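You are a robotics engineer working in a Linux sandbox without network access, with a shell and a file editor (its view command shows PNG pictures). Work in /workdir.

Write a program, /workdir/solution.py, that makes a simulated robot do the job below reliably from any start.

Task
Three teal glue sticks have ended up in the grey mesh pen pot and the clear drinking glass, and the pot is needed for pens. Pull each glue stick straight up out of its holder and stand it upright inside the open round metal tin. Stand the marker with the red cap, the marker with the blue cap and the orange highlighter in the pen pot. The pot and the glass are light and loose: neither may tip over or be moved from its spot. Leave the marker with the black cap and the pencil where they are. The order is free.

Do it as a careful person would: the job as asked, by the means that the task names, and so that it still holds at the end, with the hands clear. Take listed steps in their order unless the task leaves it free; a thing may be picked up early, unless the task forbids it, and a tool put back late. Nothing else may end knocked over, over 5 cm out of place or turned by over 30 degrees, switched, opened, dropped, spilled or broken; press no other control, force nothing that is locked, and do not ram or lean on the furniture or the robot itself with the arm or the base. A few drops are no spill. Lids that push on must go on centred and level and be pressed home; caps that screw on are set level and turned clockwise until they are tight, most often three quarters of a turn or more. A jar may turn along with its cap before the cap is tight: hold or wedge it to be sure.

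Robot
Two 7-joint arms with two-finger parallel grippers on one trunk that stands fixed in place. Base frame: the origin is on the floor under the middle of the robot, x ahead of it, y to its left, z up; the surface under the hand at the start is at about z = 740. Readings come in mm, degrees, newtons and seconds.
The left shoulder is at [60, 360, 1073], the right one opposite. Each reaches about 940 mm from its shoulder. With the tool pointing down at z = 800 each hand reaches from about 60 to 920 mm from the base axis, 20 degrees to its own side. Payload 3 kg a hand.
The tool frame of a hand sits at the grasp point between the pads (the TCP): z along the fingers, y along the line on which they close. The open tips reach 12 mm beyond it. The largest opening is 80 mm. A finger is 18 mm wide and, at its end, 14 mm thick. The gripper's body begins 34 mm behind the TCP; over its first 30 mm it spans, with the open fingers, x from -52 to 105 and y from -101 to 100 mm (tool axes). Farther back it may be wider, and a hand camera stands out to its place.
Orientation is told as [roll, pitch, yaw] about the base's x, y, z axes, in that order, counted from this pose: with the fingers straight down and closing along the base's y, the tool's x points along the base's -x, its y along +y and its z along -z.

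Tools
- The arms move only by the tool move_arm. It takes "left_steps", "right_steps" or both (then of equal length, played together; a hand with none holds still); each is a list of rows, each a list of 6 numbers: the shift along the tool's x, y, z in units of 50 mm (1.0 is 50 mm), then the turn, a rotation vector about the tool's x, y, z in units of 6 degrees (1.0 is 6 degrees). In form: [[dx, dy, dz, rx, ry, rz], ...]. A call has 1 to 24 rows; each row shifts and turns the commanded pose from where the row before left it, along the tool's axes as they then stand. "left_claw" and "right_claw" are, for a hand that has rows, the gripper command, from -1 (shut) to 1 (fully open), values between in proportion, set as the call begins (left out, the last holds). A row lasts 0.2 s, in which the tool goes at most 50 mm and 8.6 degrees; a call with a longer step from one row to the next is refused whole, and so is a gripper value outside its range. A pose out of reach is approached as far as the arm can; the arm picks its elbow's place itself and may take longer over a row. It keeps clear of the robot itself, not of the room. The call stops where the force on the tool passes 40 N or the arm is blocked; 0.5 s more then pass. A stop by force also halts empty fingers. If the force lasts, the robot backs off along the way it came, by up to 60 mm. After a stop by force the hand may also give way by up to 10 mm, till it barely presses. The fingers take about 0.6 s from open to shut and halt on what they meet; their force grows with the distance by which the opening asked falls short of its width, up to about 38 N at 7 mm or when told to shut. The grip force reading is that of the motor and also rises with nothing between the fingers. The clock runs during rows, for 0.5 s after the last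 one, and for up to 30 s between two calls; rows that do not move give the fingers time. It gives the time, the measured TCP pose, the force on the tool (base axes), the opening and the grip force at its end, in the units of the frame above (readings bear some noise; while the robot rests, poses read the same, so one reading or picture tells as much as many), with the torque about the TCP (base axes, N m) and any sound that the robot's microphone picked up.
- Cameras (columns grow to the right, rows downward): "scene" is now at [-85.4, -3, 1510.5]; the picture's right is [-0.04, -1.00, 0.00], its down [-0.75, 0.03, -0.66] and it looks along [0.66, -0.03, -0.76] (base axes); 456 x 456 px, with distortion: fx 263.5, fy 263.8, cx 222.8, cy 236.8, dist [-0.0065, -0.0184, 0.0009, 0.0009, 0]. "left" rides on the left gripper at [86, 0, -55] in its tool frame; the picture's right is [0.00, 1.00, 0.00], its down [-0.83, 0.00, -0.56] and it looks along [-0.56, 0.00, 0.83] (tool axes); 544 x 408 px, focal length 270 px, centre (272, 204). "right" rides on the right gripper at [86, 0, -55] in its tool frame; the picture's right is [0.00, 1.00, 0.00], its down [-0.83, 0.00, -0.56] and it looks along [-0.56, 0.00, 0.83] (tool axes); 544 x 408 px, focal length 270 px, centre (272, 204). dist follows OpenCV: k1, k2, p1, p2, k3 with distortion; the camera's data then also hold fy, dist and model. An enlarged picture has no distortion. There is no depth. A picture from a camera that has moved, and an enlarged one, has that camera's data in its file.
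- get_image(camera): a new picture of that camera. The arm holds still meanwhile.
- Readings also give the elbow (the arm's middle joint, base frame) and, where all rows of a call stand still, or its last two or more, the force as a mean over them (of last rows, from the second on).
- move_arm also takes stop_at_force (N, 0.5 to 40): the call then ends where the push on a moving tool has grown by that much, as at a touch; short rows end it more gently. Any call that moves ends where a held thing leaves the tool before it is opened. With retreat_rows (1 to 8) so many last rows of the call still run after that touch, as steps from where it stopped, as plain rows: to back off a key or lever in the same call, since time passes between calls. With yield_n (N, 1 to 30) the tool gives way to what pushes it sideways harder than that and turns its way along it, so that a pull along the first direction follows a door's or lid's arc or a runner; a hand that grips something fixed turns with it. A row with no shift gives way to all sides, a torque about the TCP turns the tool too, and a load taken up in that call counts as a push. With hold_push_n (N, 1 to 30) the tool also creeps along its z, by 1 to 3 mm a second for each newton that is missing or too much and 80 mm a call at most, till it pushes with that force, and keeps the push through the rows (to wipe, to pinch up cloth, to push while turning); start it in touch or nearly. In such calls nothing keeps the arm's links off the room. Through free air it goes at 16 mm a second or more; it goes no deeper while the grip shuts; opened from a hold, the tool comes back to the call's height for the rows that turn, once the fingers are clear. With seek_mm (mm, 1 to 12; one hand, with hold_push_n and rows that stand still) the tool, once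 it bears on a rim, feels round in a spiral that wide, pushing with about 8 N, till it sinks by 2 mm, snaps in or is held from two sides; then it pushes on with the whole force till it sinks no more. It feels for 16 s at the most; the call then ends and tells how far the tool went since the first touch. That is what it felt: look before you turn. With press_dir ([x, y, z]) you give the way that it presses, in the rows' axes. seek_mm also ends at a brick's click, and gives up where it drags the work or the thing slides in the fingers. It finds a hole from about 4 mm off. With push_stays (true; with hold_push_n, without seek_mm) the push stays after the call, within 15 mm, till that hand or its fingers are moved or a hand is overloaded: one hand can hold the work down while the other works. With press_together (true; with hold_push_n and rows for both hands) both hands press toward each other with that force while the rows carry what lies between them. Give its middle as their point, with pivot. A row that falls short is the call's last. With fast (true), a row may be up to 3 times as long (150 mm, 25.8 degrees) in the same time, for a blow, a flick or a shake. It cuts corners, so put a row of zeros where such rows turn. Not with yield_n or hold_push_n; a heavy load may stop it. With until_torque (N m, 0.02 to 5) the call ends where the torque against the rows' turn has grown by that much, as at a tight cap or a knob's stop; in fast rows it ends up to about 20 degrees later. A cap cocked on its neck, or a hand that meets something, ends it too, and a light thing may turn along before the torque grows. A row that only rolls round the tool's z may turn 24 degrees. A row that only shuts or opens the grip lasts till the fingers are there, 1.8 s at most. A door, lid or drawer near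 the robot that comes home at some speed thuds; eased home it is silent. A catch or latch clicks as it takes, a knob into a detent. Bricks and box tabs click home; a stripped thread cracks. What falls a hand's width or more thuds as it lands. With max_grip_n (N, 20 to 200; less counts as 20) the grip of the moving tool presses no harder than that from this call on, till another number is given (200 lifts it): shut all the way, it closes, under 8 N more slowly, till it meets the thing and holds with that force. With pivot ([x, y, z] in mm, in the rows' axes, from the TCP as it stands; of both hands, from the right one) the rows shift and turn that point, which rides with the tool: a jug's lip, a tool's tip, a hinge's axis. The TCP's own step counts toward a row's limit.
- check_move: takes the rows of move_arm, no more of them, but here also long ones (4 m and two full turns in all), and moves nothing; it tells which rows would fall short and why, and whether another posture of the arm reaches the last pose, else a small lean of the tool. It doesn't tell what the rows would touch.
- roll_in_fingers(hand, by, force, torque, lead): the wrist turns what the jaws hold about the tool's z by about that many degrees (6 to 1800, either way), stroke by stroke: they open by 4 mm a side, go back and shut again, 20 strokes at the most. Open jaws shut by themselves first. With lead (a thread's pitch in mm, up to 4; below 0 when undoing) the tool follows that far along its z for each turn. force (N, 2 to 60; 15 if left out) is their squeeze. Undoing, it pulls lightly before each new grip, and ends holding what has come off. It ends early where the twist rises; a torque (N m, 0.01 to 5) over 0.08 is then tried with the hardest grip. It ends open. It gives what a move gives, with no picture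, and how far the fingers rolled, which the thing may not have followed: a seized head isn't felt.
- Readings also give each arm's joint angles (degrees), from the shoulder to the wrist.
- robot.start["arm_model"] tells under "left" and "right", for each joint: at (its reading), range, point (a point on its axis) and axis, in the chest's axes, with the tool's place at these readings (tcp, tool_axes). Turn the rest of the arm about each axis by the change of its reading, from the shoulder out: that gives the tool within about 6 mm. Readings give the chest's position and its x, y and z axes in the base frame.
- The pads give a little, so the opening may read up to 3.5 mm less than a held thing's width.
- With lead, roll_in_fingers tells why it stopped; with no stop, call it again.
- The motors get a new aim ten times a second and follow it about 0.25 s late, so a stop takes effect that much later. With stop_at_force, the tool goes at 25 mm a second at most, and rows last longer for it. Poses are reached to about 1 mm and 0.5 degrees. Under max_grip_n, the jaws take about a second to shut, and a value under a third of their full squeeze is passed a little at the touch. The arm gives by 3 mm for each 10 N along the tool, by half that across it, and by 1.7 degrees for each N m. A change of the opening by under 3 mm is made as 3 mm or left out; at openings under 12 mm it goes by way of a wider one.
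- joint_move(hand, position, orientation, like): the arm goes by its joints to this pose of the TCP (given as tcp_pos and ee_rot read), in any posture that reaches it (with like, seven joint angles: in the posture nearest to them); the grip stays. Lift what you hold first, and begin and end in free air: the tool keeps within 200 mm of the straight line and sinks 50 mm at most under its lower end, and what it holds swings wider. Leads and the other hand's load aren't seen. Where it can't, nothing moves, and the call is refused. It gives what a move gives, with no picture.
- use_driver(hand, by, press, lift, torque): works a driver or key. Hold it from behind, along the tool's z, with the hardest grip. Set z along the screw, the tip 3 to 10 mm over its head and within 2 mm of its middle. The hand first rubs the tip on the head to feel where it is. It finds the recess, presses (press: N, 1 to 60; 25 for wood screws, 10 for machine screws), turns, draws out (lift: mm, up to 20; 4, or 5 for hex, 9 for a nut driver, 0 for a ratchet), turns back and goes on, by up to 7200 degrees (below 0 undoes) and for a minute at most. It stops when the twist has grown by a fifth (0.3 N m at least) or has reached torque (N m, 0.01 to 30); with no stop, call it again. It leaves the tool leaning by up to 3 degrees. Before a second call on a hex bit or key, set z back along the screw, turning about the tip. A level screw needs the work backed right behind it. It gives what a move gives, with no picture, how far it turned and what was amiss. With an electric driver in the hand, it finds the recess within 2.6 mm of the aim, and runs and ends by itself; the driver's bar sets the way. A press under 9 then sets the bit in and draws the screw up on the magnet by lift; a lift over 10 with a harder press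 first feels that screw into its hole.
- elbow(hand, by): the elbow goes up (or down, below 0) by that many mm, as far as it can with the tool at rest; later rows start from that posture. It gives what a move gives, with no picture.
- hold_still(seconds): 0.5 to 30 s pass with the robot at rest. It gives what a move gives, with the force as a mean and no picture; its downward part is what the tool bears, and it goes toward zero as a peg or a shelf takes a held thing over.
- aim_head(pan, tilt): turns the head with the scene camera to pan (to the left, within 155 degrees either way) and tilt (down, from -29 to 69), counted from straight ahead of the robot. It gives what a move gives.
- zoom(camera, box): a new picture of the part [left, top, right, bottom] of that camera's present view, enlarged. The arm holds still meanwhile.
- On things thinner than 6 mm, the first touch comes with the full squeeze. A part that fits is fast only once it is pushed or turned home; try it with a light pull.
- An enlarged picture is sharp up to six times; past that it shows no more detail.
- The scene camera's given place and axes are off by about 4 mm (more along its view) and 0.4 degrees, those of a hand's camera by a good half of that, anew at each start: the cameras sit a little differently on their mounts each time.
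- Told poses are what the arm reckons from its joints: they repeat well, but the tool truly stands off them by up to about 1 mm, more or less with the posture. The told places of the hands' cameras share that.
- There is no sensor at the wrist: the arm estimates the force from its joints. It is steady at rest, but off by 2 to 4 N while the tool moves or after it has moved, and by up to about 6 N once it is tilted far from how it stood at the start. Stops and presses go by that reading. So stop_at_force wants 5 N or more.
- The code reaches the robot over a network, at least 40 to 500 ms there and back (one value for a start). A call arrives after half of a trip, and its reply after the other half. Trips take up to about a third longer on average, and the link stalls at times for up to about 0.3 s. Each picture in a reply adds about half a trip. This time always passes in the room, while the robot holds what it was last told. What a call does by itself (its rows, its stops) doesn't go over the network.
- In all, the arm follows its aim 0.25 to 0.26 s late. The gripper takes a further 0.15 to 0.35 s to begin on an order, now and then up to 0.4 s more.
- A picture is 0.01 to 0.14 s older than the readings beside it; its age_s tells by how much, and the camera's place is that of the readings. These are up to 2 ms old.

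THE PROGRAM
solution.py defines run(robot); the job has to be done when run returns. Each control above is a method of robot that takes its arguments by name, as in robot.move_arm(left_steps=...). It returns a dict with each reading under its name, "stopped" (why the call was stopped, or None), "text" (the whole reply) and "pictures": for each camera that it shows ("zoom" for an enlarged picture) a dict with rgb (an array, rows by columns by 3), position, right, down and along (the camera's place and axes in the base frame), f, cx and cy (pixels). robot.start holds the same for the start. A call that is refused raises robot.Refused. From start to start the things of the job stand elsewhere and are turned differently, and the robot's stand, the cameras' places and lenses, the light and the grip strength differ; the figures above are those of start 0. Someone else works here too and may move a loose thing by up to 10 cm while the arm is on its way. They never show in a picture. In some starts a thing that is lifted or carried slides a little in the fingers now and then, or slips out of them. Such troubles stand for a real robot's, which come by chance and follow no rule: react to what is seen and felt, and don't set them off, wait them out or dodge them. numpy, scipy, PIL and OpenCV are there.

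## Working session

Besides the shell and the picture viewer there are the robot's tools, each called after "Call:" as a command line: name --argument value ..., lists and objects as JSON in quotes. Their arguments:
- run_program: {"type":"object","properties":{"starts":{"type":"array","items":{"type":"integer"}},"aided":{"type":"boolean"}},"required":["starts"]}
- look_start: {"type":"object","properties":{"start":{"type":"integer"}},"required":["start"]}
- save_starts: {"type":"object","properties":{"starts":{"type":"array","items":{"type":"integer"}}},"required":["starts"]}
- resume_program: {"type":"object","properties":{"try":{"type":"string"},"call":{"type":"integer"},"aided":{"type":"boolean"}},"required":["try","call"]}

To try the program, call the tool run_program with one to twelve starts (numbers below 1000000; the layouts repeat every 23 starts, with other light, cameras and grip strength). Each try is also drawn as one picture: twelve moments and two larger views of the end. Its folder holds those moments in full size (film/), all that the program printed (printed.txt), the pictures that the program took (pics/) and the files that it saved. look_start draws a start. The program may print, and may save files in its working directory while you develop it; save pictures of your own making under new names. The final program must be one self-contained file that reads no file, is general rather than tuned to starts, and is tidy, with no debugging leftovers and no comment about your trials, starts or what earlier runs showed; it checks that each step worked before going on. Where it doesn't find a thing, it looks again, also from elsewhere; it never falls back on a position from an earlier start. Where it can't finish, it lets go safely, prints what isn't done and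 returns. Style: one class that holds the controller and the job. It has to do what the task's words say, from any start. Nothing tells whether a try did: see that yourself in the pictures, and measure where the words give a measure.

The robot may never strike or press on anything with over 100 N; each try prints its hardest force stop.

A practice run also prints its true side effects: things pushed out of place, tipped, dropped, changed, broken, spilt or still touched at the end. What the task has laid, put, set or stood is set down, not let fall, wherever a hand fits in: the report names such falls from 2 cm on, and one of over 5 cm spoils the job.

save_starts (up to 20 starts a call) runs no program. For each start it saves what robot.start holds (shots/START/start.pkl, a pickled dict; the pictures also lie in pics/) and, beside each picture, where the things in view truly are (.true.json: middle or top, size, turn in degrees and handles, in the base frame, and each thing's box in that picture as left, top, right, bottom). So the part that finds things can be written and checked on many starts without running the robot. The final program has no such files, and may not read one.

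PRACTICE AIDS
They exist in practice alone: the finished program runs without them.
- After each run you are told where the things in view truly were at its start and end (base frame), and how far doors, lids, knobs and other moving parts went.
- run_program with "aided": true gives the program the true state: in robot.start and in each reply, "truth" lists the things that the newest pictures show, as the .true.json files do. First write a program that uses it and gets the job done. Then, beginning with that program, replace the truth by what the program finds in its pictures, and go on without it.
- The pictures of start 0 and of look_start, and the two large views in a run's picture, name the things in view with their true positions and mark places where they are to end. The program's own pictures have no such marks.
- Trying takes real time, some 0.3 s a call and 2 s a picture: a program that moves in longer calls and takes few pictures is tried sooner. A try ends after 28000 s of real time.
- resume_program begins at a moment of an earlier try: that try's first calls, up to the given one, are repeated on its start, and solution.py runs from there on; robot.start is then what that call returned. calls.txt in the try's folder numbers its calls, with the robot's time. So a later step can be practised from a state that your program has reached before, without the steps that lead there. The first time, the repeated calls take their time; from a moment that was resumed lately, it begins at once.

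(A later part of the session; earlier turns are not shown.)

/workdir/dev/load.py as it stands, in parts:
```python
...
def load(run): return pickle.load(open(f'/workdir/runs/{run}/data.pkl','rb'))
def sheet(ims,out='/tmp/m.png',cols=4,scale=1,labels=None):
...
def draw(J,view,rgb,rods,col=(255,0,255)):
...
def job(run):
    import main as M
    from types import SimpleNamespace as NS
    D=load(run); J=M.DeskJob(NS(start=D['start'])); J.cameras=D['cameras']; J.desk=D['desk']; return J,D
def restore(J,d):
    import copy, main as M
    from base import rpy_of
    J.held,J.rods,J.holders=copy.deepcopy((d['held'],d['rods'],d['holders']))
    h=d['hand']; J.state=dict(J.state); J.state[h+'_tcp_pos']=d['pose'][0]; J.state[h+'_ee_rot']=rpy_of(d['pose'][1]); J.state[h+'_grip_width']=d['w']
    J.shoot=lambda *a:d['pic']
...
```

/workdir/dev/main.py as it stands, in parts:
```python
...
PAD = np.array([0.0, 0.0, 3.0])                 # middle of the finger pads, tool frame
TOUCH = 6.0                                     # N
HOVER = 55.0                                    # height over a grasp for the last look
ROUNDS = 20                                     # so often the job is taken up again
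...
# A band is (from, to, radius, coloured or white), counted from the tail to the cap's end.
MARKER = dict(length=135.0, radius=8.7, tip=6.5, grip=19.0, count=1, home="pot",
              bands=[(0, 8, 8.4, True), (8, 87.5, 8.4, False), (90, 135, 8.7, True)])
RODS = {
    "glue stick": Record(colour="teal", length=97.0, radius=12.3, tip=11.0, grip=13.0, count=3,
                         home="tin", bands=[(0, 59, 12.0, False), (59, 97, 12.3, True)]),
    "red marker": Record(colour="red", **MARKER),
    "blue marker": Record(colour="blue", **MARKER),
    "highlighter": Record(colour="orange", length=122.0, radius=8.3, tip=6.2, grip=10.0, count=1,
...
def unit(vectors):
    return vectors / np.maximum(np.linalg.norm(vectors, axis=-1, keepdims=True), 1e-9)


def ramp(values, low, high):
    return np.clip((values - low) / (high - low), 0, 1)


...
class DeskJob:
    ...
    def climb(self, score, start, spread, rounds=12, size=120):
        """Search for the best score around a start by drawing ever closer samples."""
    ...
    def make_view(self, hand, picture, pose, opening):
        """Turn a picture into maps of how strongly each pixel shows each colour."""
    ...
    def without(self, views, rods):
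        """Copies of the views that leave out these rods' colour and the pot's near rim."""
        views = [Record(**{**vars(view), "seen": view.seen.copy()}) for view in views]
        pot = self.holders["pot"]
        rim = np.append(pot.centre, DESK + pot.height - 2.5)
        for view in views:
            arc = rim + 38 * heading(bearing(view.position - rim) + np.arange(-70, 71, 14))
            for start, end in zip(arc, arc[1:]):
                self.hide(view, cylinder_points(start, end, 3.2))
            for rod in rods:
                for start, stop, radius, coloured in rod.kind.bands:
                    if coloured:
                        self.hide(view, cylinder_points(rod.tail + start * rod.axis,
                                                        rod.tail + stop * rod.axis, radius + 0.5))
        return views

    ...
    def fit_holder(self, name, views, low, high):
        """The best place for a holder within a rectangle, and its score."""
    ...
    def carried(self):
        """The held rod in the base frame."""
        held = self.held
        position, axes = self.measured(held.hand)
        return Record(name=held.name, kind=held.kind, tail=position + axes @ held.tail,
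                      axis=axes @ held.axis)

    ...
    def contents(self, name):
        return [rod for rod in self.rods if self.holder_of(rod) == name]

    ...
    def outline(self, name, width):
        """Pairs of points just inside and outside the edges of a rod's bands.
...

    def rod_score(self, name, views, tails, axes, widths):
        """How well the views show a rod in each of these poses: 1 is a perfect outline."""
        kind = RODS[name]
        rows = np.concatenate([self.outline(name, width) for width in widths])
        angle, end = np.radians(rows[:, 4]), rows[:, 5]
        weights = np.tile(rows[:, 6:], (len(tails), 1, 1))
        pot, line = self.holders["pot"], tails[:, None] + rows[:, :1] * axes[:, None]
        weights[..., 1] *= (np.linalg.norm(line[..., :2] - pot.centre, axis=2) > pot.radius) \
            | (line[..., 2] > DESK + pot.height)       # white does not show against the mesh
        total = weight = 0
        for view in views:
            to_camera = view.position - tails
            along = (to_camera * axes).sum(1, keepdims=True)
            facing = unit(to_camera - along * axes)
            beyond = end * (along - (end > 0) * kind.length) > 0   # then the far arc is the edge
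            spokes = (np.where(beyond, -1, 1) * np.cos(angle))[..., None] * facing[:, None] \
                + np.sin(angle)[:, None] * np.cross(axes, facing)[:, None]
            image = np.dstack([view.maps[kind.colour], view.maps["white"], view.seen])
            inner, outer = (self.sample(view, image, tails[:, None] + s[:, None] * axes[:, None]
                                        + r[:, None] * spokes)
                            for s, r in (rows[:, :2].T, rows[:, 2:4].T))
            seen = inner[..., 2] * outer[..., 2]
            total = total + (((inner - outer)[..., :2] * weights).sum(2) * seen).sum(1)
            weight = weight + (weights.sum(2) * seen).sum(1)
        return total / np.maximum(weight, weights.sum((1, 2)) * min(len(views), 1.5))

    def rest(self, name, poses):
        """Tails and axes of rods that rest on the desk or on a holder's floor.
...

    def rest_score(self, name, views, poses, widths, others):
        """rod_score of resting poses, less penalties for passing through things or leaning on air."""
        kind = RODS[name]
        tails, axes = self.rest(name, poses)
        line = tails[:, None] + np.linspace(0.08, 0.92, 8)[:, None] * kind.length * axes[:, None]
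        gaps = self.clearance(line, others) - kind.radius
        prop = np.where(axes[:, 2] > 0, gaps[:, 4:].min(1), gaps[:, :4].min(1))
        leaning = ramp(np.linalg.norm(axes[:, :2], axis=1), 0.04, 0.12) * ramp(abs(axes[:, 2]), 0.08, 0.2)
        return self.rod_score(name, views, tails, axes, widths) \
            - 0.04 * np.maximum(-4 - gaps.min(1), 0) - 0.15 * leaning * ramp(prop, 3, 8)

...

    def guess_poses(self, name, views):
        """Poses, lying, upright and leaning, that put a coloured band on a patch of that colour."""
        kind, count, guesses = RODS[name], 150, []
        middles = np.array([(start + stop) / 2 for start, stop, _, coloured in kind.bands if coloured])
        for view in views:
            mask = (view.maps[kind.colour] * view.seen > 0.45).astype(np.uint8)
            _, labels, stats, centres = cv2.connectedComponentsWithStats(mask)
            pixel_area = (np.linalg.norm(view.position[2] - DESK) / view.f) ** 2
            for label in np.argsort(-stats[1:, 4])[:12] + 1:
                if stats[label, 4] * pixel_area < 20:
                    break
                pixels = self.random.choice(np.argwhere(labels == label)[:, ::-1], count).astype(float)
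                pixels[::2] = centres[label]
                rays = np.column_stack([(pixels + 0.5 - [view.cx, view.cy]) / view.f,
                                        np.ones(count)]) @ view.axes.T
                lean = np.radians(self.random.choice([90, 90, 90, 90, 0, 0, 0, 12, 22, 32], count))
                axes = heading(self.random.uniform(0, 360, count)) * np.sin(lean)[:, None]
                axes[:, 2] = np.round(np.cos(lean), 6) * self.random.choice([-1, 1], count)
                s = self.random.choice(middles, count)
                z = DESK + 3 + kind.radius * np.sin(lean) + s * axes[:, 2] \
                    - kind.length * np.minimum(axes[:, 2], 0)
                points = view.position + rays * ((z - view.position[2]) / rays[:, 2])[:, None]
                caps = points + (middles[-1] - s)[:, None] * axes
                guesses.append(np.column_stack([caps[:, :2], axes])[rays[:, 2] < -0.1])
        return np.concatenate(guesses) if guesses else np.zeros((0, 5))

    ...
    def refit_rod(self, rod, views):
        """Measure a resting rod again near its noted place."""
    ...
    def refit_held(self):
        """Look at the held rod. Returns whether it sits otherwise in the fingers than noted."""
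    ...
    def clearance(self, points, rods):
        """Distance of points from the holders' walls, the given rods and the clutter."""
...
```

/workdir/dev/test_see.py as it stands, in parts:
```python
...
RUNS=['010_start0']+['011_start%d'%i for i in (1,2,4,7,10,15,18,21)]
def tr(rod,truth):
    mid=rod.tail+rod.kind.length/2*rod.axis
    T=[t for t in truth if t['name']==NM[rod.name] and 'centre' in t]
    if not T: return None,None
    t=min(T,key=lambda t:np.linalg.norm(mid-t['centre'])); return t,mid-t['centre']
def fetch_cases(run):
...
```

View /tmp/m.png

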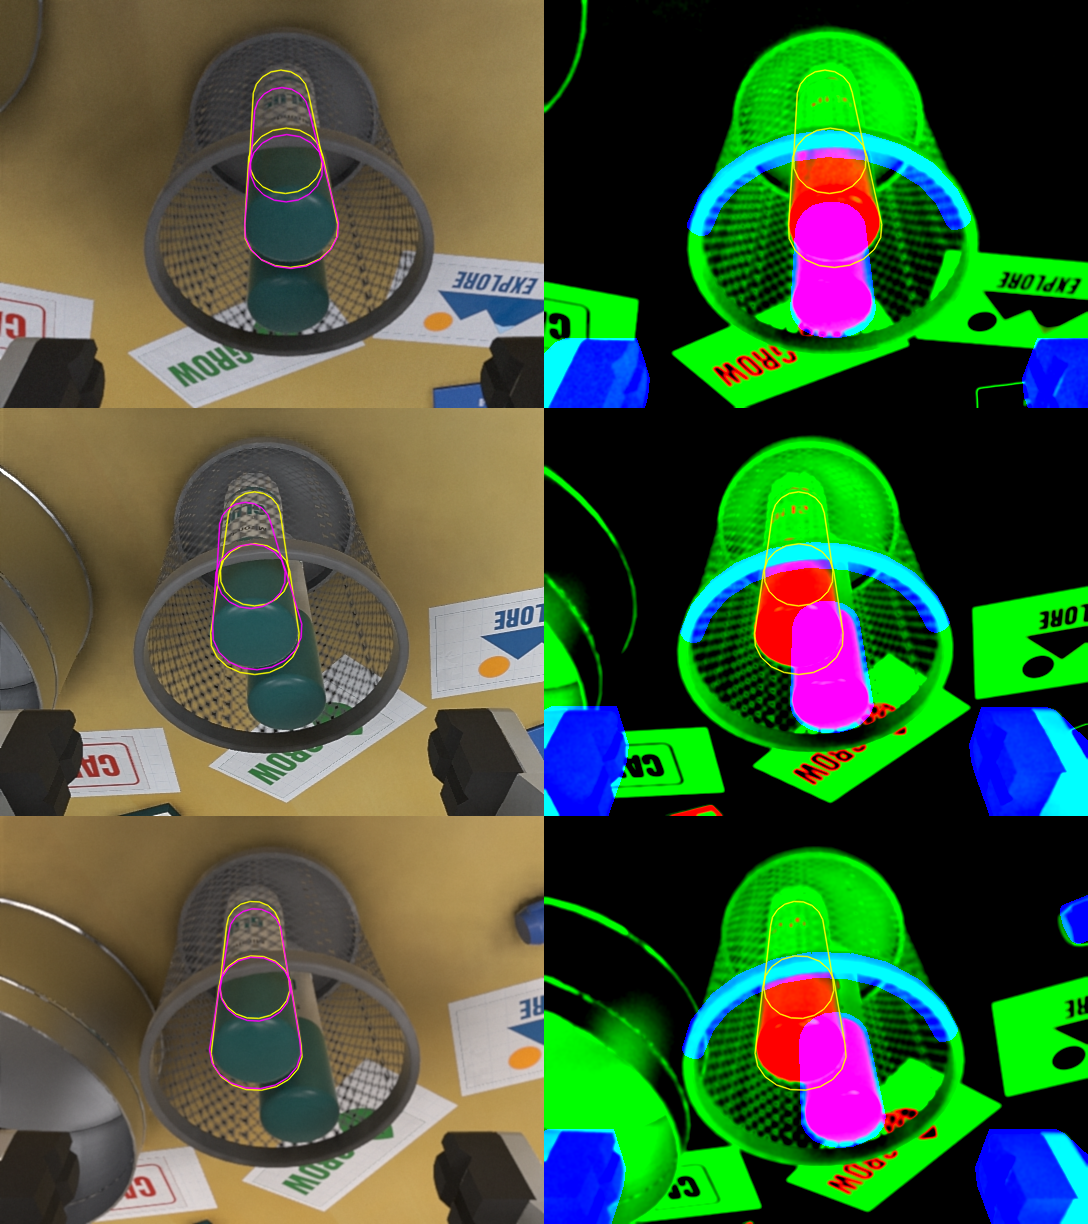

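```bash
cd /workdir/dev; python3 - <<'E'
s=open('main.py').read()
def rep(a,b,cnt=1):
    global s
    assert s.count(a)==cnt,(s.count(a),a)
    s=s.replace(a,b)
def between(a,b,new):
    global s
    i=s.index(a); j=s.index(b,i)
    s=s[:i]+new+s[j:]
rep('''    def rod_score(self, name, views, tails, axes, widths):
        """How well the views show a rod in each of these poses: 1 is a perfect outline."""
''','''    def rod_score(self, name, views, tails, axes, widths, hidden=0.0):
        """How well the views show a rod in each of these poses: 1 is a perfect outline.

        Parts of the outline that cannot be seen score the value of hidden.
        """
''')
rep('''        return total / np.maximum(weight, weights.sum((1, 2)) * min(len(views), 1.5))

    def rest(''','''        whole = np.maximum(weight, weights.sum((1, 2)) * (len(views) if hidden else min(len(views), 1.5)))
        return (total + hidden * (whole - weight)) / whole

    def rest(''')
between('    def rest_score(','    def guess_poses','''    def rest_score(self, name, views, poses, widths, others, hidden=0.0):
        """rod_score of resting poses, less penalties for passing through things, for leaning on
        air, and for leaning so little that the rod would right itself."""
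        kind = RODS[name]
        tails, axes = self.rest(name, poses)
        line = tails[:, None] + np.linspace(0.08, 0.92, 8)[:, None] * kind.length * axes[:, None]
        gaps = self.clearance(line, others) - kind.radius
        prop = np.where(axes[:, 2] > 0, gaps[:, 4:].min(1), gaps[:, :4].min(1))
        lean, tipping = np.linalg.norm(axes[:, :2], axis=1), 2 * kind.tip / kind.length
        leaning = ramp(lean, 0.02, 0.08) * ramp(abs(axes[:, 2]), 0.08, 0.2)
        return self.rod_score(name, views, tails, axes, widths, hidden) \\
            - 0.04 * np.maximum(-4 - gaps.min(1), 0) \\
            - leaning * (0.15 * ramp(prop, 3, 8) + 0.1 * ramp(lean, tipping, 0.7 * tipping))

    def fit_rod(self, name, views, pose, spread, others):
        """Refine a resting pose. The rod is taken as upright or level unless it clearly leans."""
        widths = (1.5, 4.0) if views[0].f < 300 else (0.6, 1.5, 4.0)

        def score(poses, hidden=HID):
            return self.rest_score(name, views, poses, widths, others, hidden)

        pose, fit = self.climb(score, pose, spread)
        axis = unit(pose[2:])
        if abs(axis[2]) > 0.7:
            plain = self.climb(score, [*pose[:2], 0, 0, np.sign(axis[2])], [3, 3, 0, 0, 0], 8, 48)
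        else:
            plain = self.climb(score, [*pose[:2], *axis[:2], 0], [2, 2, 0.02, 0.02, 0], 8, 64)
        self.margin=fit-plain[1]
        poses = (plain[0] if plain[1] > fit - 0.04 else pose)[None]
        tails, axes = self.rest(name, poses)
        return Record(name=name, kind=RODS[name], tail=tails[0], axis=axes[0], quality=score(poses, 0.0)[0])

''')
rep('TOUCH = 6.0 ','HID=0.4\nTOUCH = 6.0 ')
open('main.py','w').write(s)
E
cat > /tmp/t1.py <<'E'
from test_see import *
for run in sys.argv[1:]:
    for J,d,rod,place,v,side in fetch_cases(run):
        if not place or len(J.contents(place))<2: continue
        o=f"{run[4:]} #{d['n']}"
        for M.HID in (0,0.3,0.5,0.7):
            r=copy.deepcopy(rod); keep=J.rods; J.rods=[r if x is rod else x for x in keep]
            try: J.refit_rod(r,[v]+side); t,e=tr(r,d['truth']); o+=f" | {e[0]:4.1f} {e[1]:4.1f} l{np.degrees(np.arccos(abs(r.axis[2]))):.0f} m{J.margin:.3f}"
            except RuntimeError as x: o+=' | FAIL'
            J.rods=keep
        print(o,flush=True)
E
export PYTHONPATH=/workdir/dev OMP_NUM_THREADS=1; python3 /tmp/t1.py 010_start0 011_start{1,2,4,7} > /tmp/a.txt & python3 /tmp/t1.py 011_start{10,15,18,21} > /tmp/b.txt; wait; cat /tmp/a.txt /tmp/b.txt
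```

```text
Traceback (most recent call last):
  File "/tmp/t1.py", line 1, in <module>
    from test_see import *
  File "/workdir/dev/test_see.py", line 2, in <module>
    from load import *
  File "/workdir/dev/load.py", line 13, in <module>
    import cv2
ModuleNotFoundError: No module named 'cv2'
Traceback (most recent call last):
  File "/tmp/t1.py", line 1, in <module>
    from test_see import *
  File "/workdir/dev/test_see.py", line 2, in <module>
    from load import *
  File "/workdir/dev/load.py", line 13, in <module>
    import cv2
ModuleNotFoundError: No module named 'cv2'
```

```bash
cd /workdir/dev; echo $PYTHONPATH; cp /tmp/t1.py t1.py; export OMP_NUM_THREADS=1; python3 t1.py 010_start0 011_start{1,2,4,7} > /tmp/a.txt & python3 t1.py 011_start{10,15,18,21} > /tmp/b.txt; wait; cat /tmp/a.txt /tmp/b.txt
```

```text
start0 #25 |  0.4  0.6 l0 m0.027 |  0.4  0.5 l0 m0.014 |  0.3  0.5 l0 m0.010 |  0.3  0.5 l0 m0.009
start1 #31 |  0.5 -2.0 l0 m0.020 |  1.3 -2.0 l0 m0.018 |  1.4 -2.0 l0 m0.017 |  1.4 -2.0 l0 m0.016
start1 #67 |  1.1 -2.3 l0 m0.020 |  1.5 -2.3 l0 m0.016 |  1.5 -2.3 l0 m0.017 |  1.5 -2.3 l0 m0.017
start1 #103 |  1.0 -2.0 l0 m0.025 |  1.0 -2.0 l0 m0.017 |  1.0 -2.0 l0 m0.017 |  1.0 -2.0 l0 m0.019
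start2 #27 |  1.5 -0.7 l0 m0.016 |  1.4 -0.7 l0 m0.013 |  1.4 -0.7 l0 m0.014 |  1.3 -0.7 l0 m0.014
start4 #27 |  0.4 -0.5 l0 m0.016 |  0.5 -0.5 l0 m0.011 |  0.5 -0.5 l0 m0.010 |  0.5 -0.4 l0 m0.010
start7 #27 |  0.3 -0.3 l0 m0.004 |  0.4 -0.3 l0 m0.009 |  2.1  0.0 l0 m0.012 |  2.1  0.0 l0 m0.012
start10 #27 |  0.1 -1.1 l0 m0.018 |  0.1 -1.1 l0 m0.009 |  0.1 -1.1 l0 m0.007 |  0.1 -1.1 l0 m0.004
start15 #30 |  0.4  0.2 l0 m0.016 |  0.6  0.1 l0 m0.009 |  0.6  0.1 l0 m0.007 |  0.6  0.1 l0 m0.006
start15 #61 |  1.0  0.1 l0 m0.037 |  1.0  0.0 l0 m0.022 |  1.0  0.0 l0 m0.019 |  1.2  0.0 l0 m0.017
start15 #94 |  1.1  0.2 l0 m0.018 |  0.9  0.3 l0 m0.013 |  0.8  0.3 l0 m0.014 |  0.8  0.3 l0 m0.015
start18 #28 |  0.7 -0.2 l0 m0.017 |  0.7 -0.2 l0 m0.009 |  0.7 -0.2 l0 m0.008 |  0.7 -0.2 l0 m0.008
start18 #63 |  1.4 -0.5 l0 m0.016 |  0.8 -0.7 l0 m0.012 |  0.7 -0.7 l0 m0.011 |  0.7 -0.6 l0 m0.010
start18 #96 |  0.6  0.3 l0 m0.006 |  0.6  0.3 l0 m0.006 |  0.6  0.3 l0 m0.008 |  0.3  0.2 l0 m0.009
start21 #30 |  1.0 -1.6 l0 m0.021 |  1.1 -1.6 l0 m0.011 |  1.1 -1.7 l0 m0.013 |  1.6 -1.9 l0 m0.015
start21 #65 |  1.2 -1.6 l0 m0.017 |  1.1 -1.6 l0 m0.011 |  1.1 -1.6 l0 m0.010 |  1.1 -1.6 l0 m0.010
start21 #101 |  1.3 -1.8 l0 m0.016 |  1.4 -1.8 l0 m0.013 |  1.4 -1.7 l0 m0.014 |  1.4 -1.7 l0 m0.015
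```

```bash
cd /workdir/dev; cat > t1.py <<'E'
from test_see import *
ims=[]
for run in sys.argv[1:]:
    for J,d,rod,place,v,side in fetch_cases(run):
        if not place or len(J.contents(place))<2: continue
        t,e=tr(rod,d['truth'])
        pt=[t for t in d['truth'] if t['name']=='pen pot'][0]['centre'][:2]
        o=f"{run[4:]} #{d['n']} {d['hand']} prior {e[:2].round(1)} pot {(J.holders['pot'].centre-pt).round(1)} truth {t['centre']} {t['tilt']}"
        for vs in ([v],side):
            r=copy.deepcopy(rod); keep=J.rods; J.rods=[r if x is rod else x for x in keep]
            J.refit_rod(r,vs); t,e=tr(r,d['truth']); o+=f" | {e[0]:4.1f} {e[1]:4.1f} pot {(J.fit_holder('pot',vs,np.array(pt)-14,np.array(pt)+16)[0]-pt).round(1)}"
            J.rods=keep
            tt=copy.deepcopy(r); tt.tail=r.tail-e*[1,1,0]
            pic=[s for s in load(run)['shots'] if np.linalg.norm(s['pic']['position']-vs[0].position)<9 and s['pic']['f']==vs[0].f][0]['pic']
            if len(ims)<4: ims.append(draw(J,vs[0],draw(J,vs[0],pic['rgb']*1.3,[tt],(255,255,0)),[r]))
        print(o,flush=True)
        break
sheet(ims,cols=2,scale=1.4)
E
python3 t1.py 011_start{1,21,10,15}
```

```text
start1 #31 left prior [ 4.1 -3. ] pot [ 0.2 -1.4] truth [675.0, 50.0, 792.0] 0 |  2.2 -2.8 pot [ 0.3 -2.1] |  1.5 -1.7 pot [ 0.2 -1.4]
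start21 #30 right prior [ 3.1 -2.9] pot [-0.7 -1.6] truth [725.0, -50.0, 792.0] 0 |  1.5 -2.4 pot [-0.4 -1.1] |  1.7 -1.5 pot [-0.7 -1.6]
start10 #27 right prior [-0.5 -1. ] pot [-0.3 -1. ] truth [675.0, 0.0, 792.0] 0 |  2.9 -1.2 pot [-1.4 -1.2] | -0.3 -1.1 pot [-0.6 -1.3]
start15 #30 right prior [ 3.7 -1.7] pot [-0.4  0.1] truth [675.0, 0.0, 792.0] 0 |  2.8 -1.1 pot [-0.4 -0.1] |  3.5  0.1 pot [-0.4  0. ]
```

View /tmp/m.png

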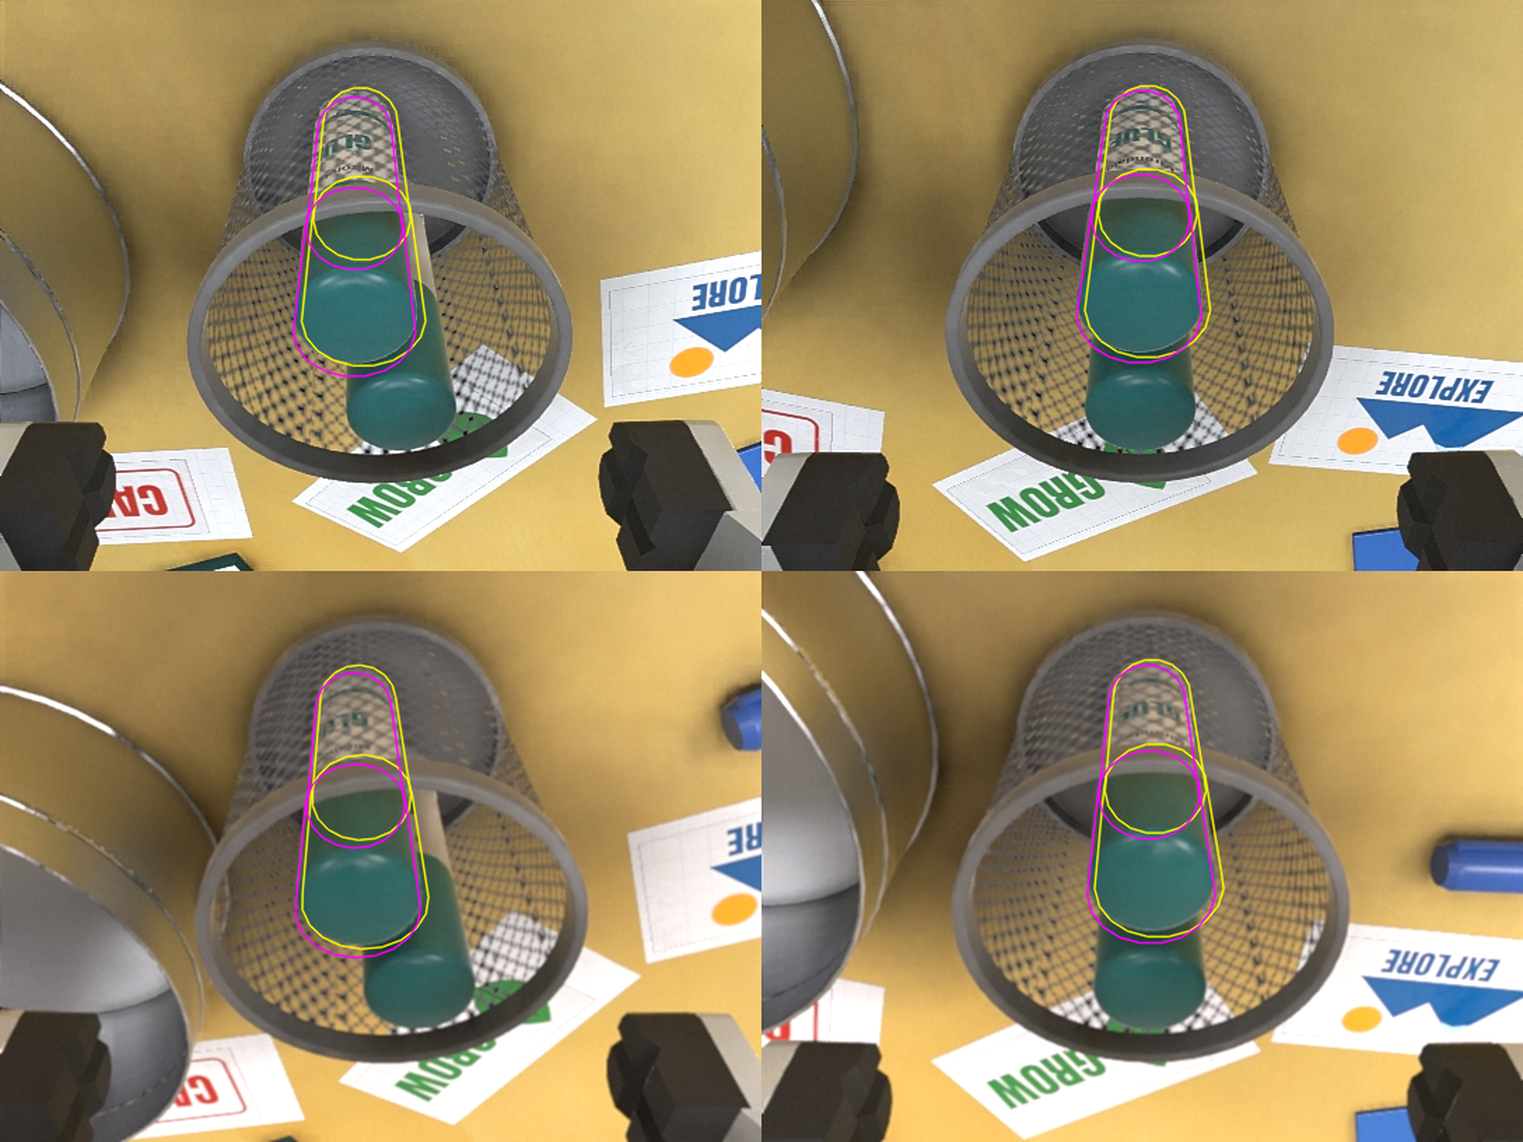

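```bash
cd /workdir/dev; cat > t1.py <<'E'
from test_see import *
R=[(12.3,11),(12.0,11),(11.7,11),(11.4,11),(11.7,10.3),(11.7,11.5),(12.0,11.5)]
Q=[]
for run in sys.argv[1:]:
    for J,d,rod,place,v,side in fetch_cases(run):
        if not place or len(J.contents(place))>1: continue
        q=[]
        for rad,tip in R:
            K=M.RODS['glue stick']; K.bands[1]=(59,97,rad,True); K.tip=tip; J.outlines={}
            cap=rod.tail+78*rod.axis
            q.append(J.climb(lambda p:J.rest_score(rod.name,[v],p,(0.5,),[]),[*cap[:2],0,0,1],[2,2,0,0,0],8,48)[1])
        Q.append(q); print(run,place,np.round(q,2),flush=True)
print(R,np.mean(Q,0).round(3))
E
python3 t1.py 010_start0 011_start{2,4,7,10,18}
```

```text
010_start0 pot [0.51 0.61 0.65 0.64 0.64 0.6  0.55]
010_start0 glass [0.48 0.52 0.5  0.43 0.44 0.51 0.51]
010_start0 glass [0.48 0.55 0.52 0.43 0.47 0.51 0.52]
011_start2 pot [0.47 0.58 0.66 0.66 0.71 0.62 0.55]
011_start2 glass [0.45 0.54 0.56 0.49 0.55 0.53 0.51]
011_start4 pot [0.45 0.55 0.62 0.66 0.67 0.58 0.51]
011_start4 glass [0.37 0.45 0.51 0.52 0.52 0.5  0.43]
011_start7 pot [0.46 0.58 0.63 0.64 0.64 0.58 0.53]
011_start7 glass [0.41 0.5  0.51 0.49 0.49 0.53 0.48]
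011_start10 pot [0.42 0.5  0.57 0.61 0.63 0.55 0.47]
011_start10 pot [0.59 0.69 0.69 0.63 0.68 0.64 0.62]
011_start10 pot [0.59 0.69 0.68 0.62 0.66 0.64 0.63]
011_start10 glass [0.54 0.59 0.51 0.49 0.49 0.55 0.59]
011_start18 pot [0.57 0.68 0.7  0.63 0.7  0.66 0.61]
011_start18 glass [0.47 0.53 0.52 0.43 0.48 0.53 0.51]
[(12.3, 11), (12.0, 11), (11.7, 11), (11.4, 11), (11.7, 10.3), (11.7, 11.5), (12.0, 11.5)] [0.484 0.571 0.588 0.558 0.585 0.568 0.535]
```

```bash
cd /workdir/dev; sed -i 's/length=97.0, radius=12.3, tip=11.0/length=97.0, radius=12.3, tip=10.6/; s/(59, 97, 12.3, True)/(59, 97, 11.8, True)/; s/rod.tail + stop \* rod.axis, radius + 0.5))/rod.tail + stop * rod.axis, radius + 1))/' main.py; cat > t1.py <<'E'
from test_see import *
B={n:list(k.bands) for n,k in M.RODS.items()}; TIP={n:k.tip for n,k in M.RODS.items()}
R=[(0,0,0),(-.3,0,0),(-.6,0,0),(-.9,0,0),(-.4,-.4,0),(-.4,-.8,0),(-.4,0,.7),(-.4,0,-.7)]
Q={}
for run in sys.argv[1:]:
    for J,d,rod,place,v,side in fetch_cases(run):
        if place or abs(rod.axis[2])>.1: continue
        q=[]
        for a,b,c in R:
            K=M.RODS[rod.name]; K.bands=[(s,e,r+(a if col else b),col) for s,e,r,col in B[rod.name]]; K.tip=TIP[rod.name]+c; J.outlines={}
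            cap=rod.tail+np.mean(K.bands[-1][:2])*rod.axis
            q.append(J.climb(lambda p:J.rest_score(rod.name,[v],p,(0.5,1.5),[]),[*cap[:2],*rod.axis],[2,2,.02,.02,0],10,64)[1])
        Q.setdefault(rod.name,[]).append(q)
print(R)
for n in Q: print(n,len(Q[n]),np.mean(Q[n],0).round(3))
E
python3 t1.py 010_start0 011_start{1,2,4,7,10,15}
```

```text
[(0, 0, 0), (-0.3, 0, 0), (-0.6, 0, 0), (-0.9, 0, 0), (-0.4, -0.4, 0), (-0.4, -0.8, 0), (-0.4, 0, 0.7), (-0.4, 0, -0.7)]
highlighter 8 [0.867 0.826 0.732 0.649 0.791 0.783 0.812 0.779]
blue marker 8 [0.665 0.68  0.669 0.639 0.655 0.628 0.69  0.662]
red marker 16 [0.645 0.658 0.644 0.61  0.637 0.616 0.666 0.634]
```

```bash
cd /workdir/dev; python3 - <<'E'
s=open('main.py').read()
def rep(a,b,cnt=1):
    global s
    assert s.count(a)==cnt,(s.count(a),a)
    s=s.replace(a,b)
rep('HID=0.4\n',''); rep('hidden=HID','hidden=0.3'); rep('        self.margin=fit-plain[1]\n','')
rep('radius=8.7, tip=6.5','radius=8.7, tip=7.0'); rep('(90, 135, 8.7, True)','(90, 135, 8.5, True)'); rep('tip=6.2','tip=6.6')
open('main.py','w').write(s)
E
cat > t2.py <<'E'
from test_see import *
ims=[];lab=[]
for run in (sys.argv[1:] or RUNS):
    J,D=job(run); S=D['shots']
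    for i,d in enumerate(S):
        if d['tag']!='held' or (S[i-1]['tag']=='held'): continue
        restore(J,d)
        if not hasattr(J.held,'width'): J.held.width=d['w']
        c0=J.carried(); t,e0=tr(c0,d['truth'])
        if t is None: continue
        last=[]; cl=J.climb
        J.climb=lambda *a,**k:(last.append(cl(*a,**k)),last[-1])[1]
        ch=J.refit_held(); J.climb=cl
        c1=J.carried(); t,e1=tr(c1,d['truth']); R=d['pose'][1]
        el=lambda c:np.degrees(np.arcsin(abs(c.axis[2])))
        print(f"{run[4:]:7} #{d['n']:3} {c0.name[:4]} w{d['w']:.1f} {'cap' if np.linalg.norm(J.held.tail)>60 else 'tail'} noted e{(e0@R).round(1)} el{el(c0):.0f} true tilt {t['tilt']} | fit {last[-1][0].round(1)} q{last[-1][1]:.2f}",(f"-> e{(e1@R).round(1)} el{el(c1):.0f}" if ch else ''),flush=True)
        v=J.make_view(d['hand'],d['pic'],d['pose'],d['w'])
        ims.append(draw(J,v,draw(J,v,d['pic']['rgb'],[c0],(255,255,0)),[c1] if ch else [])); lab.append(f"{run[4:]} {d['n']}")
sheet(ims[:24],cols=6,scale=0.55,labels=lab)
E
python3 t2.py
```

```text
start0  # 40 glue w24.0 cap noted e[-2.3  0.1 -0.3] el90 true tilt 0 | fit [ 3.7 -1.6 -0. ] q0.41 -> e[0.2 0.1 0.9] el86
start0  # 75 glue w24.3 cap noted e[-1.1 -0.1 -0.1] el90 true tilt 0 | fit [ 0.2 -1.8 -1.4] q0.39 
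start0  #136 glue w24.0 cap noted e[-0.9  0.5 -0.1] el90 true tilt 0 | fit [ 5.2 -1.9 -0. ] q0.33 
start0  #165 high w15.9 cap noted e[ 2.4  0.  -3. ] el90 true tilt 94 | fit [-5.5 -1.4 -0. ] q0.66 -> e[0.6 0.  1.6] el84
start0  #196 blue w15.9 tail noted e[-0.3 -1.7  0.5] el90 true tilt 90 | fit [-0.8 -1.1  1.1] q0.48 
start0  #225 red  w15.9 tail noted e[-1.8 -1.7 -2.2] el90 true tilt 91 | fit [-1.5  1.4  1.9] q0.51 -> e[-2.3 -1.7  1.1] el89
start1  #152 high w15.2 tail noted e[-0.7  0.6 -0.2] el90 true tilt 90 | fit [-0.4 -0.4  0.8] q0.52 
start1  #178 blue w19.2 cap noted e[ 1.6 -0.9  0.2] el90 true tilt 90 | fit [-2.6 -0.4  0. ] q0.26 
start1  #210 red  w19.2 cap noted e[-0.1  1.5 -0.4] el0 true tilt 0 | fit [-2.6 -1.5 -0. ] q0.32 
start1  #260 red  w19.2 cap noted e[ 0.6  2.  -0.2] el0 true tilt 0 | fit [-1.7 -1.6 -0. ] q0.35 
start1  #390 red  w19.2 cap noted e[ 0.2  2.7 -0.9] el0 true tilt 0 | fit [-2.9 -1.4  0. ] q0.38 
start2  # 44 glue w24.1 cap noted e[-1.2 -0.1  0.2] el90 true tilt 0 | fit [ 0.6 -1.1  0.9] q0.41 -> e[ 0.1 -0.1  1.2] el89
start2  # 80 glue w24.1 cap noted e[-0.4 -0.6 -0.5] el90 true tilt 1 | fit [ 1.  -4.2  0. ] q0.36 -> e[ 0.4 -0.6  3.8] el89
start2  #113 glue w23.8 cap noted e[-0.2 -0.7 -0.6] el90 true tilt 0 | fit [ 4.5 -2.4 -0.6] q0.39 -> e[ 1.9 -0.7  1.7] el85
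start2  #147 glue w23.8 cap noted e[ 2.9 -0.3  2.4] el90 true tilt 4 | fit [ 0.  -0.1 -0.8] q0.42 
start2  #213 blue w19.1 cap noted e[0.6 1.9 1.2] el90 true tilt 90 | fit [-1.4 -0.9 -0.2] q0.34 
start2  #240 high w15.7 cap noted e[-0.8  0.3 -0.1] el90 true tilt 90 | fit [-0.7 -1.6  0. ] q0.57 
start4  # 42 glue w24.2 cap noted e[-0.1 -0.2  0.2] el90 true tilt 0 | fit [ 1.1 -3.9  0. ] q0.42 -> e[ 0.7 -0.2  4. ] el89
start4  # 72 glue w24.2 cap noted e[-0.   0.3  0. ] el90 true tilt 0 | fit [-0.  -2.8 -1.4] q0.34 
start4  #107 glue w23.9 cap noted e[0.1 0.2 0.5] el90 true tilt 1 | fit [ 6.  -1.7 -0. ] q0.35 
start4  #171 red  w19.2 cap noted e[-1.   1.2 -0.5] el90 true tilt 90 | fit [-1.2 -3.5  0. ] q0.37 -> e[1.4 1.2 2.1] el89
start4  #201 blue w15.8 tail noted e[-0.8 -1.1 -3.3] el90 true tilt 93 | fit [-2.3  2.   2.5] q0.39 -> e[-1.3 -1.1  1.4] el88
start4  #235 high w15.8 cap noted e[-0.6 -0.4  0.2] el90 true tilt 90 | fit [-0.4 -2.2 -1.2] q0.65 -> e[ 0.5 -0.4  2.6] el89
start7  # 43 glue w24.3 cap noted e[ 0.  -0.  -0.2] el90 true tilt 0 | fit [ 1.8 -3.7  0. ] q0.44 -> e[ 1.4 -0.   3.4] el88
start7  # 76 glue w24.3 cap noted e[-0.2 -0.8 -0.2] el90 true tilt 0 | fit [ 0.4 -3.4 -0.1] q0.40 
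start7  #107 glue w24.6 cap noted e[-0.3 -0.2 -0.3] el90 true tilt 1 | fit [ 1.  -2.5 -0. ] q0.39 
start7  #239 high w15.0 tail noted e[0.4 0.3 1. ] el90 true tilt 90 | fit [-2.6 -0.6  0. ] q0.66 -> e[-1.5  0.3  2.5] el87
start7  #266 blue w16.0 tail noted e[-0.2 -1.3  0.7] el90 true tilt 90 | fit [ 0.5 -1.6  1.6] q0.55 -> e[-2.2 -1.3  0.9] el89
start7  #296 red  w19.2 cap noted e[-0.5  1.   0.7] el90 true tilt 90 | fit [ 0.9 -1.7  0.2] q0.36 -> e[1.5 1.  0.8] el89
start10 # 39 glue w24.1 cap noted e[-0.2 -0.8 -0.3] el90 true tilt 0 | fit [-1.  -1.8  0. ] q0.36 -> e[-0.9 -0.8  1.6] el89
start10 #148 glue w23.8 cap noted e[-1.2 -0.2  0.6] el90 true tilt 0 | fit [-1.5 -1.4  0. ] q0.36 
start10 #178 glue w23.8 cap noted e[ 1.8  0.1 -0.3] el90 true tilt 0 | fit [ 0.3 -3.   0.1] q0.31 
start10 #207 red  w15.7 tail noted e[-0.2 -2.  -0. ] el90 true tilt 90 | fit [-0.5 -0.   0.7] q0.52 
start10 #249 high w14.8 tail noted e[-1.1  0.4  0.6] el90 true tilt 90 | fit [-3.7  1.   0. ] q0.61 
start10 #399 high w14.8 tail noted e[ 3.2  0.5 -4.9] el0 true tilt 7 | fit [-8.3  1.2 -0. ] q0.60 -> e[-0.5  0.5  1.4] el8
start15 #138 high w14.8 tail noted e[ 0.8  0.4 -1. ] el90 true tilt 90 | fit [-1.9 -0.6  0.6] q0.63 
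start15 #267 blue w16.0 tail noted e[ 0.7 -0.4 -0.4] el90 true tilt 90 | fit [ 1.  -1.8  1.8] q0.48 
start15 #301 blue w16.0 tail noted e[-0.2 -1.6  0.6] el0 true tilt 1 | fit [ 1.1 -1.9  2.1] q0.62 -> e[-2.4 -1.6  0.7] el1
start15 #354 blue w16.0 tail noted e[ 0.1 -0.5 -0.6] el90 true tilt 90 | fit [-1.9 -0.8  1. ] q0.48 
start15 #386 blue w16.0 tail noted e[-0.1 -0.6 -0.1] el90 true tilt 90 | fit [-1.1 -0.8  1.1] q0.48 
start15 #417 blue w16.0 tail noted e[ 0.8 -0.3 -0.5] el90 true tilt 90 | fit [-0.6 -0.8  1.7] q0.49 
start15 #450 blue w16.0 tail noted e[ 0.4 -0.4 -0.6] el90 true tilt 90 | fit [-1.6 -0.8  1.3] q0.48 
start18 #108 glue w23.9 cap noted e[-5.1 -0.2 -0.5] el90 true tilt 6 | fit [ 9.7 -2.6 -0.3] q0.40 -> e[ 1.2 -0.2  1.4] el80
start18 #147 glue w24.4 cap noted e[0.  0.  0.2] el90 true tilt 0 | fit [-0.2 -1.7 -0.6] q0.40 
start18 #277 red  w19.3 cap noted e[-0.3  0.4  0.9] el90 true tilt 90 | fit [-0.2 -2.1  0. ] q0.34 -> e[1.4 0.4 2. ] el90
start18 #405 red  w16.5 cap noted e[ 4.5  0.6 -6.2] el0 true tilt 51 | fit [-5.4 -2.4 -2.1] q0.48 -> e[2.5 0.6 0.4] el5
start21 #244 high w15.9 cap noted e[0.3 0.8 0.5] el90 true tilt 90 | fit [-1.   0.1 -0. ] q0.62 
start21 #269 blue w15.7 tail noted e[ 0.5 -2.1  0.7] el90 true tilt 90 | fit [-3.  -1.3  1.5] q0.45 -> e[-2.9 -2.1  3.2] el87
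start21 #305 blue w15.7 tail noted e[-3.4 -1.8  3.2] el90 true tilt 87 | fit [ 2.2 -0.4  0.3] q0.50 
start21 #337 blue w15.7 tail noted e[-2.9 -1.5  3.1] el90 true tilt 87 | fit [ 2.2 -0.6  0.2] q0.50 
start21 #369 blue w15.7 tail noted e[-3.3 -2.3  2.8] el90 true tilt 87 | fit [1.6 0.1 0.5] q0.50 
start21 #401 blue w15.7 tail noted e[-2.2 -1.9  3.1] el90 true tilt 87 | fit [ 2.1 -0.7  0.5] q0.51 
start21 #433 blue w15.7 tail noted e[-2.4 -1.9  3.5] el90 true tilt 87 | fit [ 2.  -0.8  0.4] q0.51 
```

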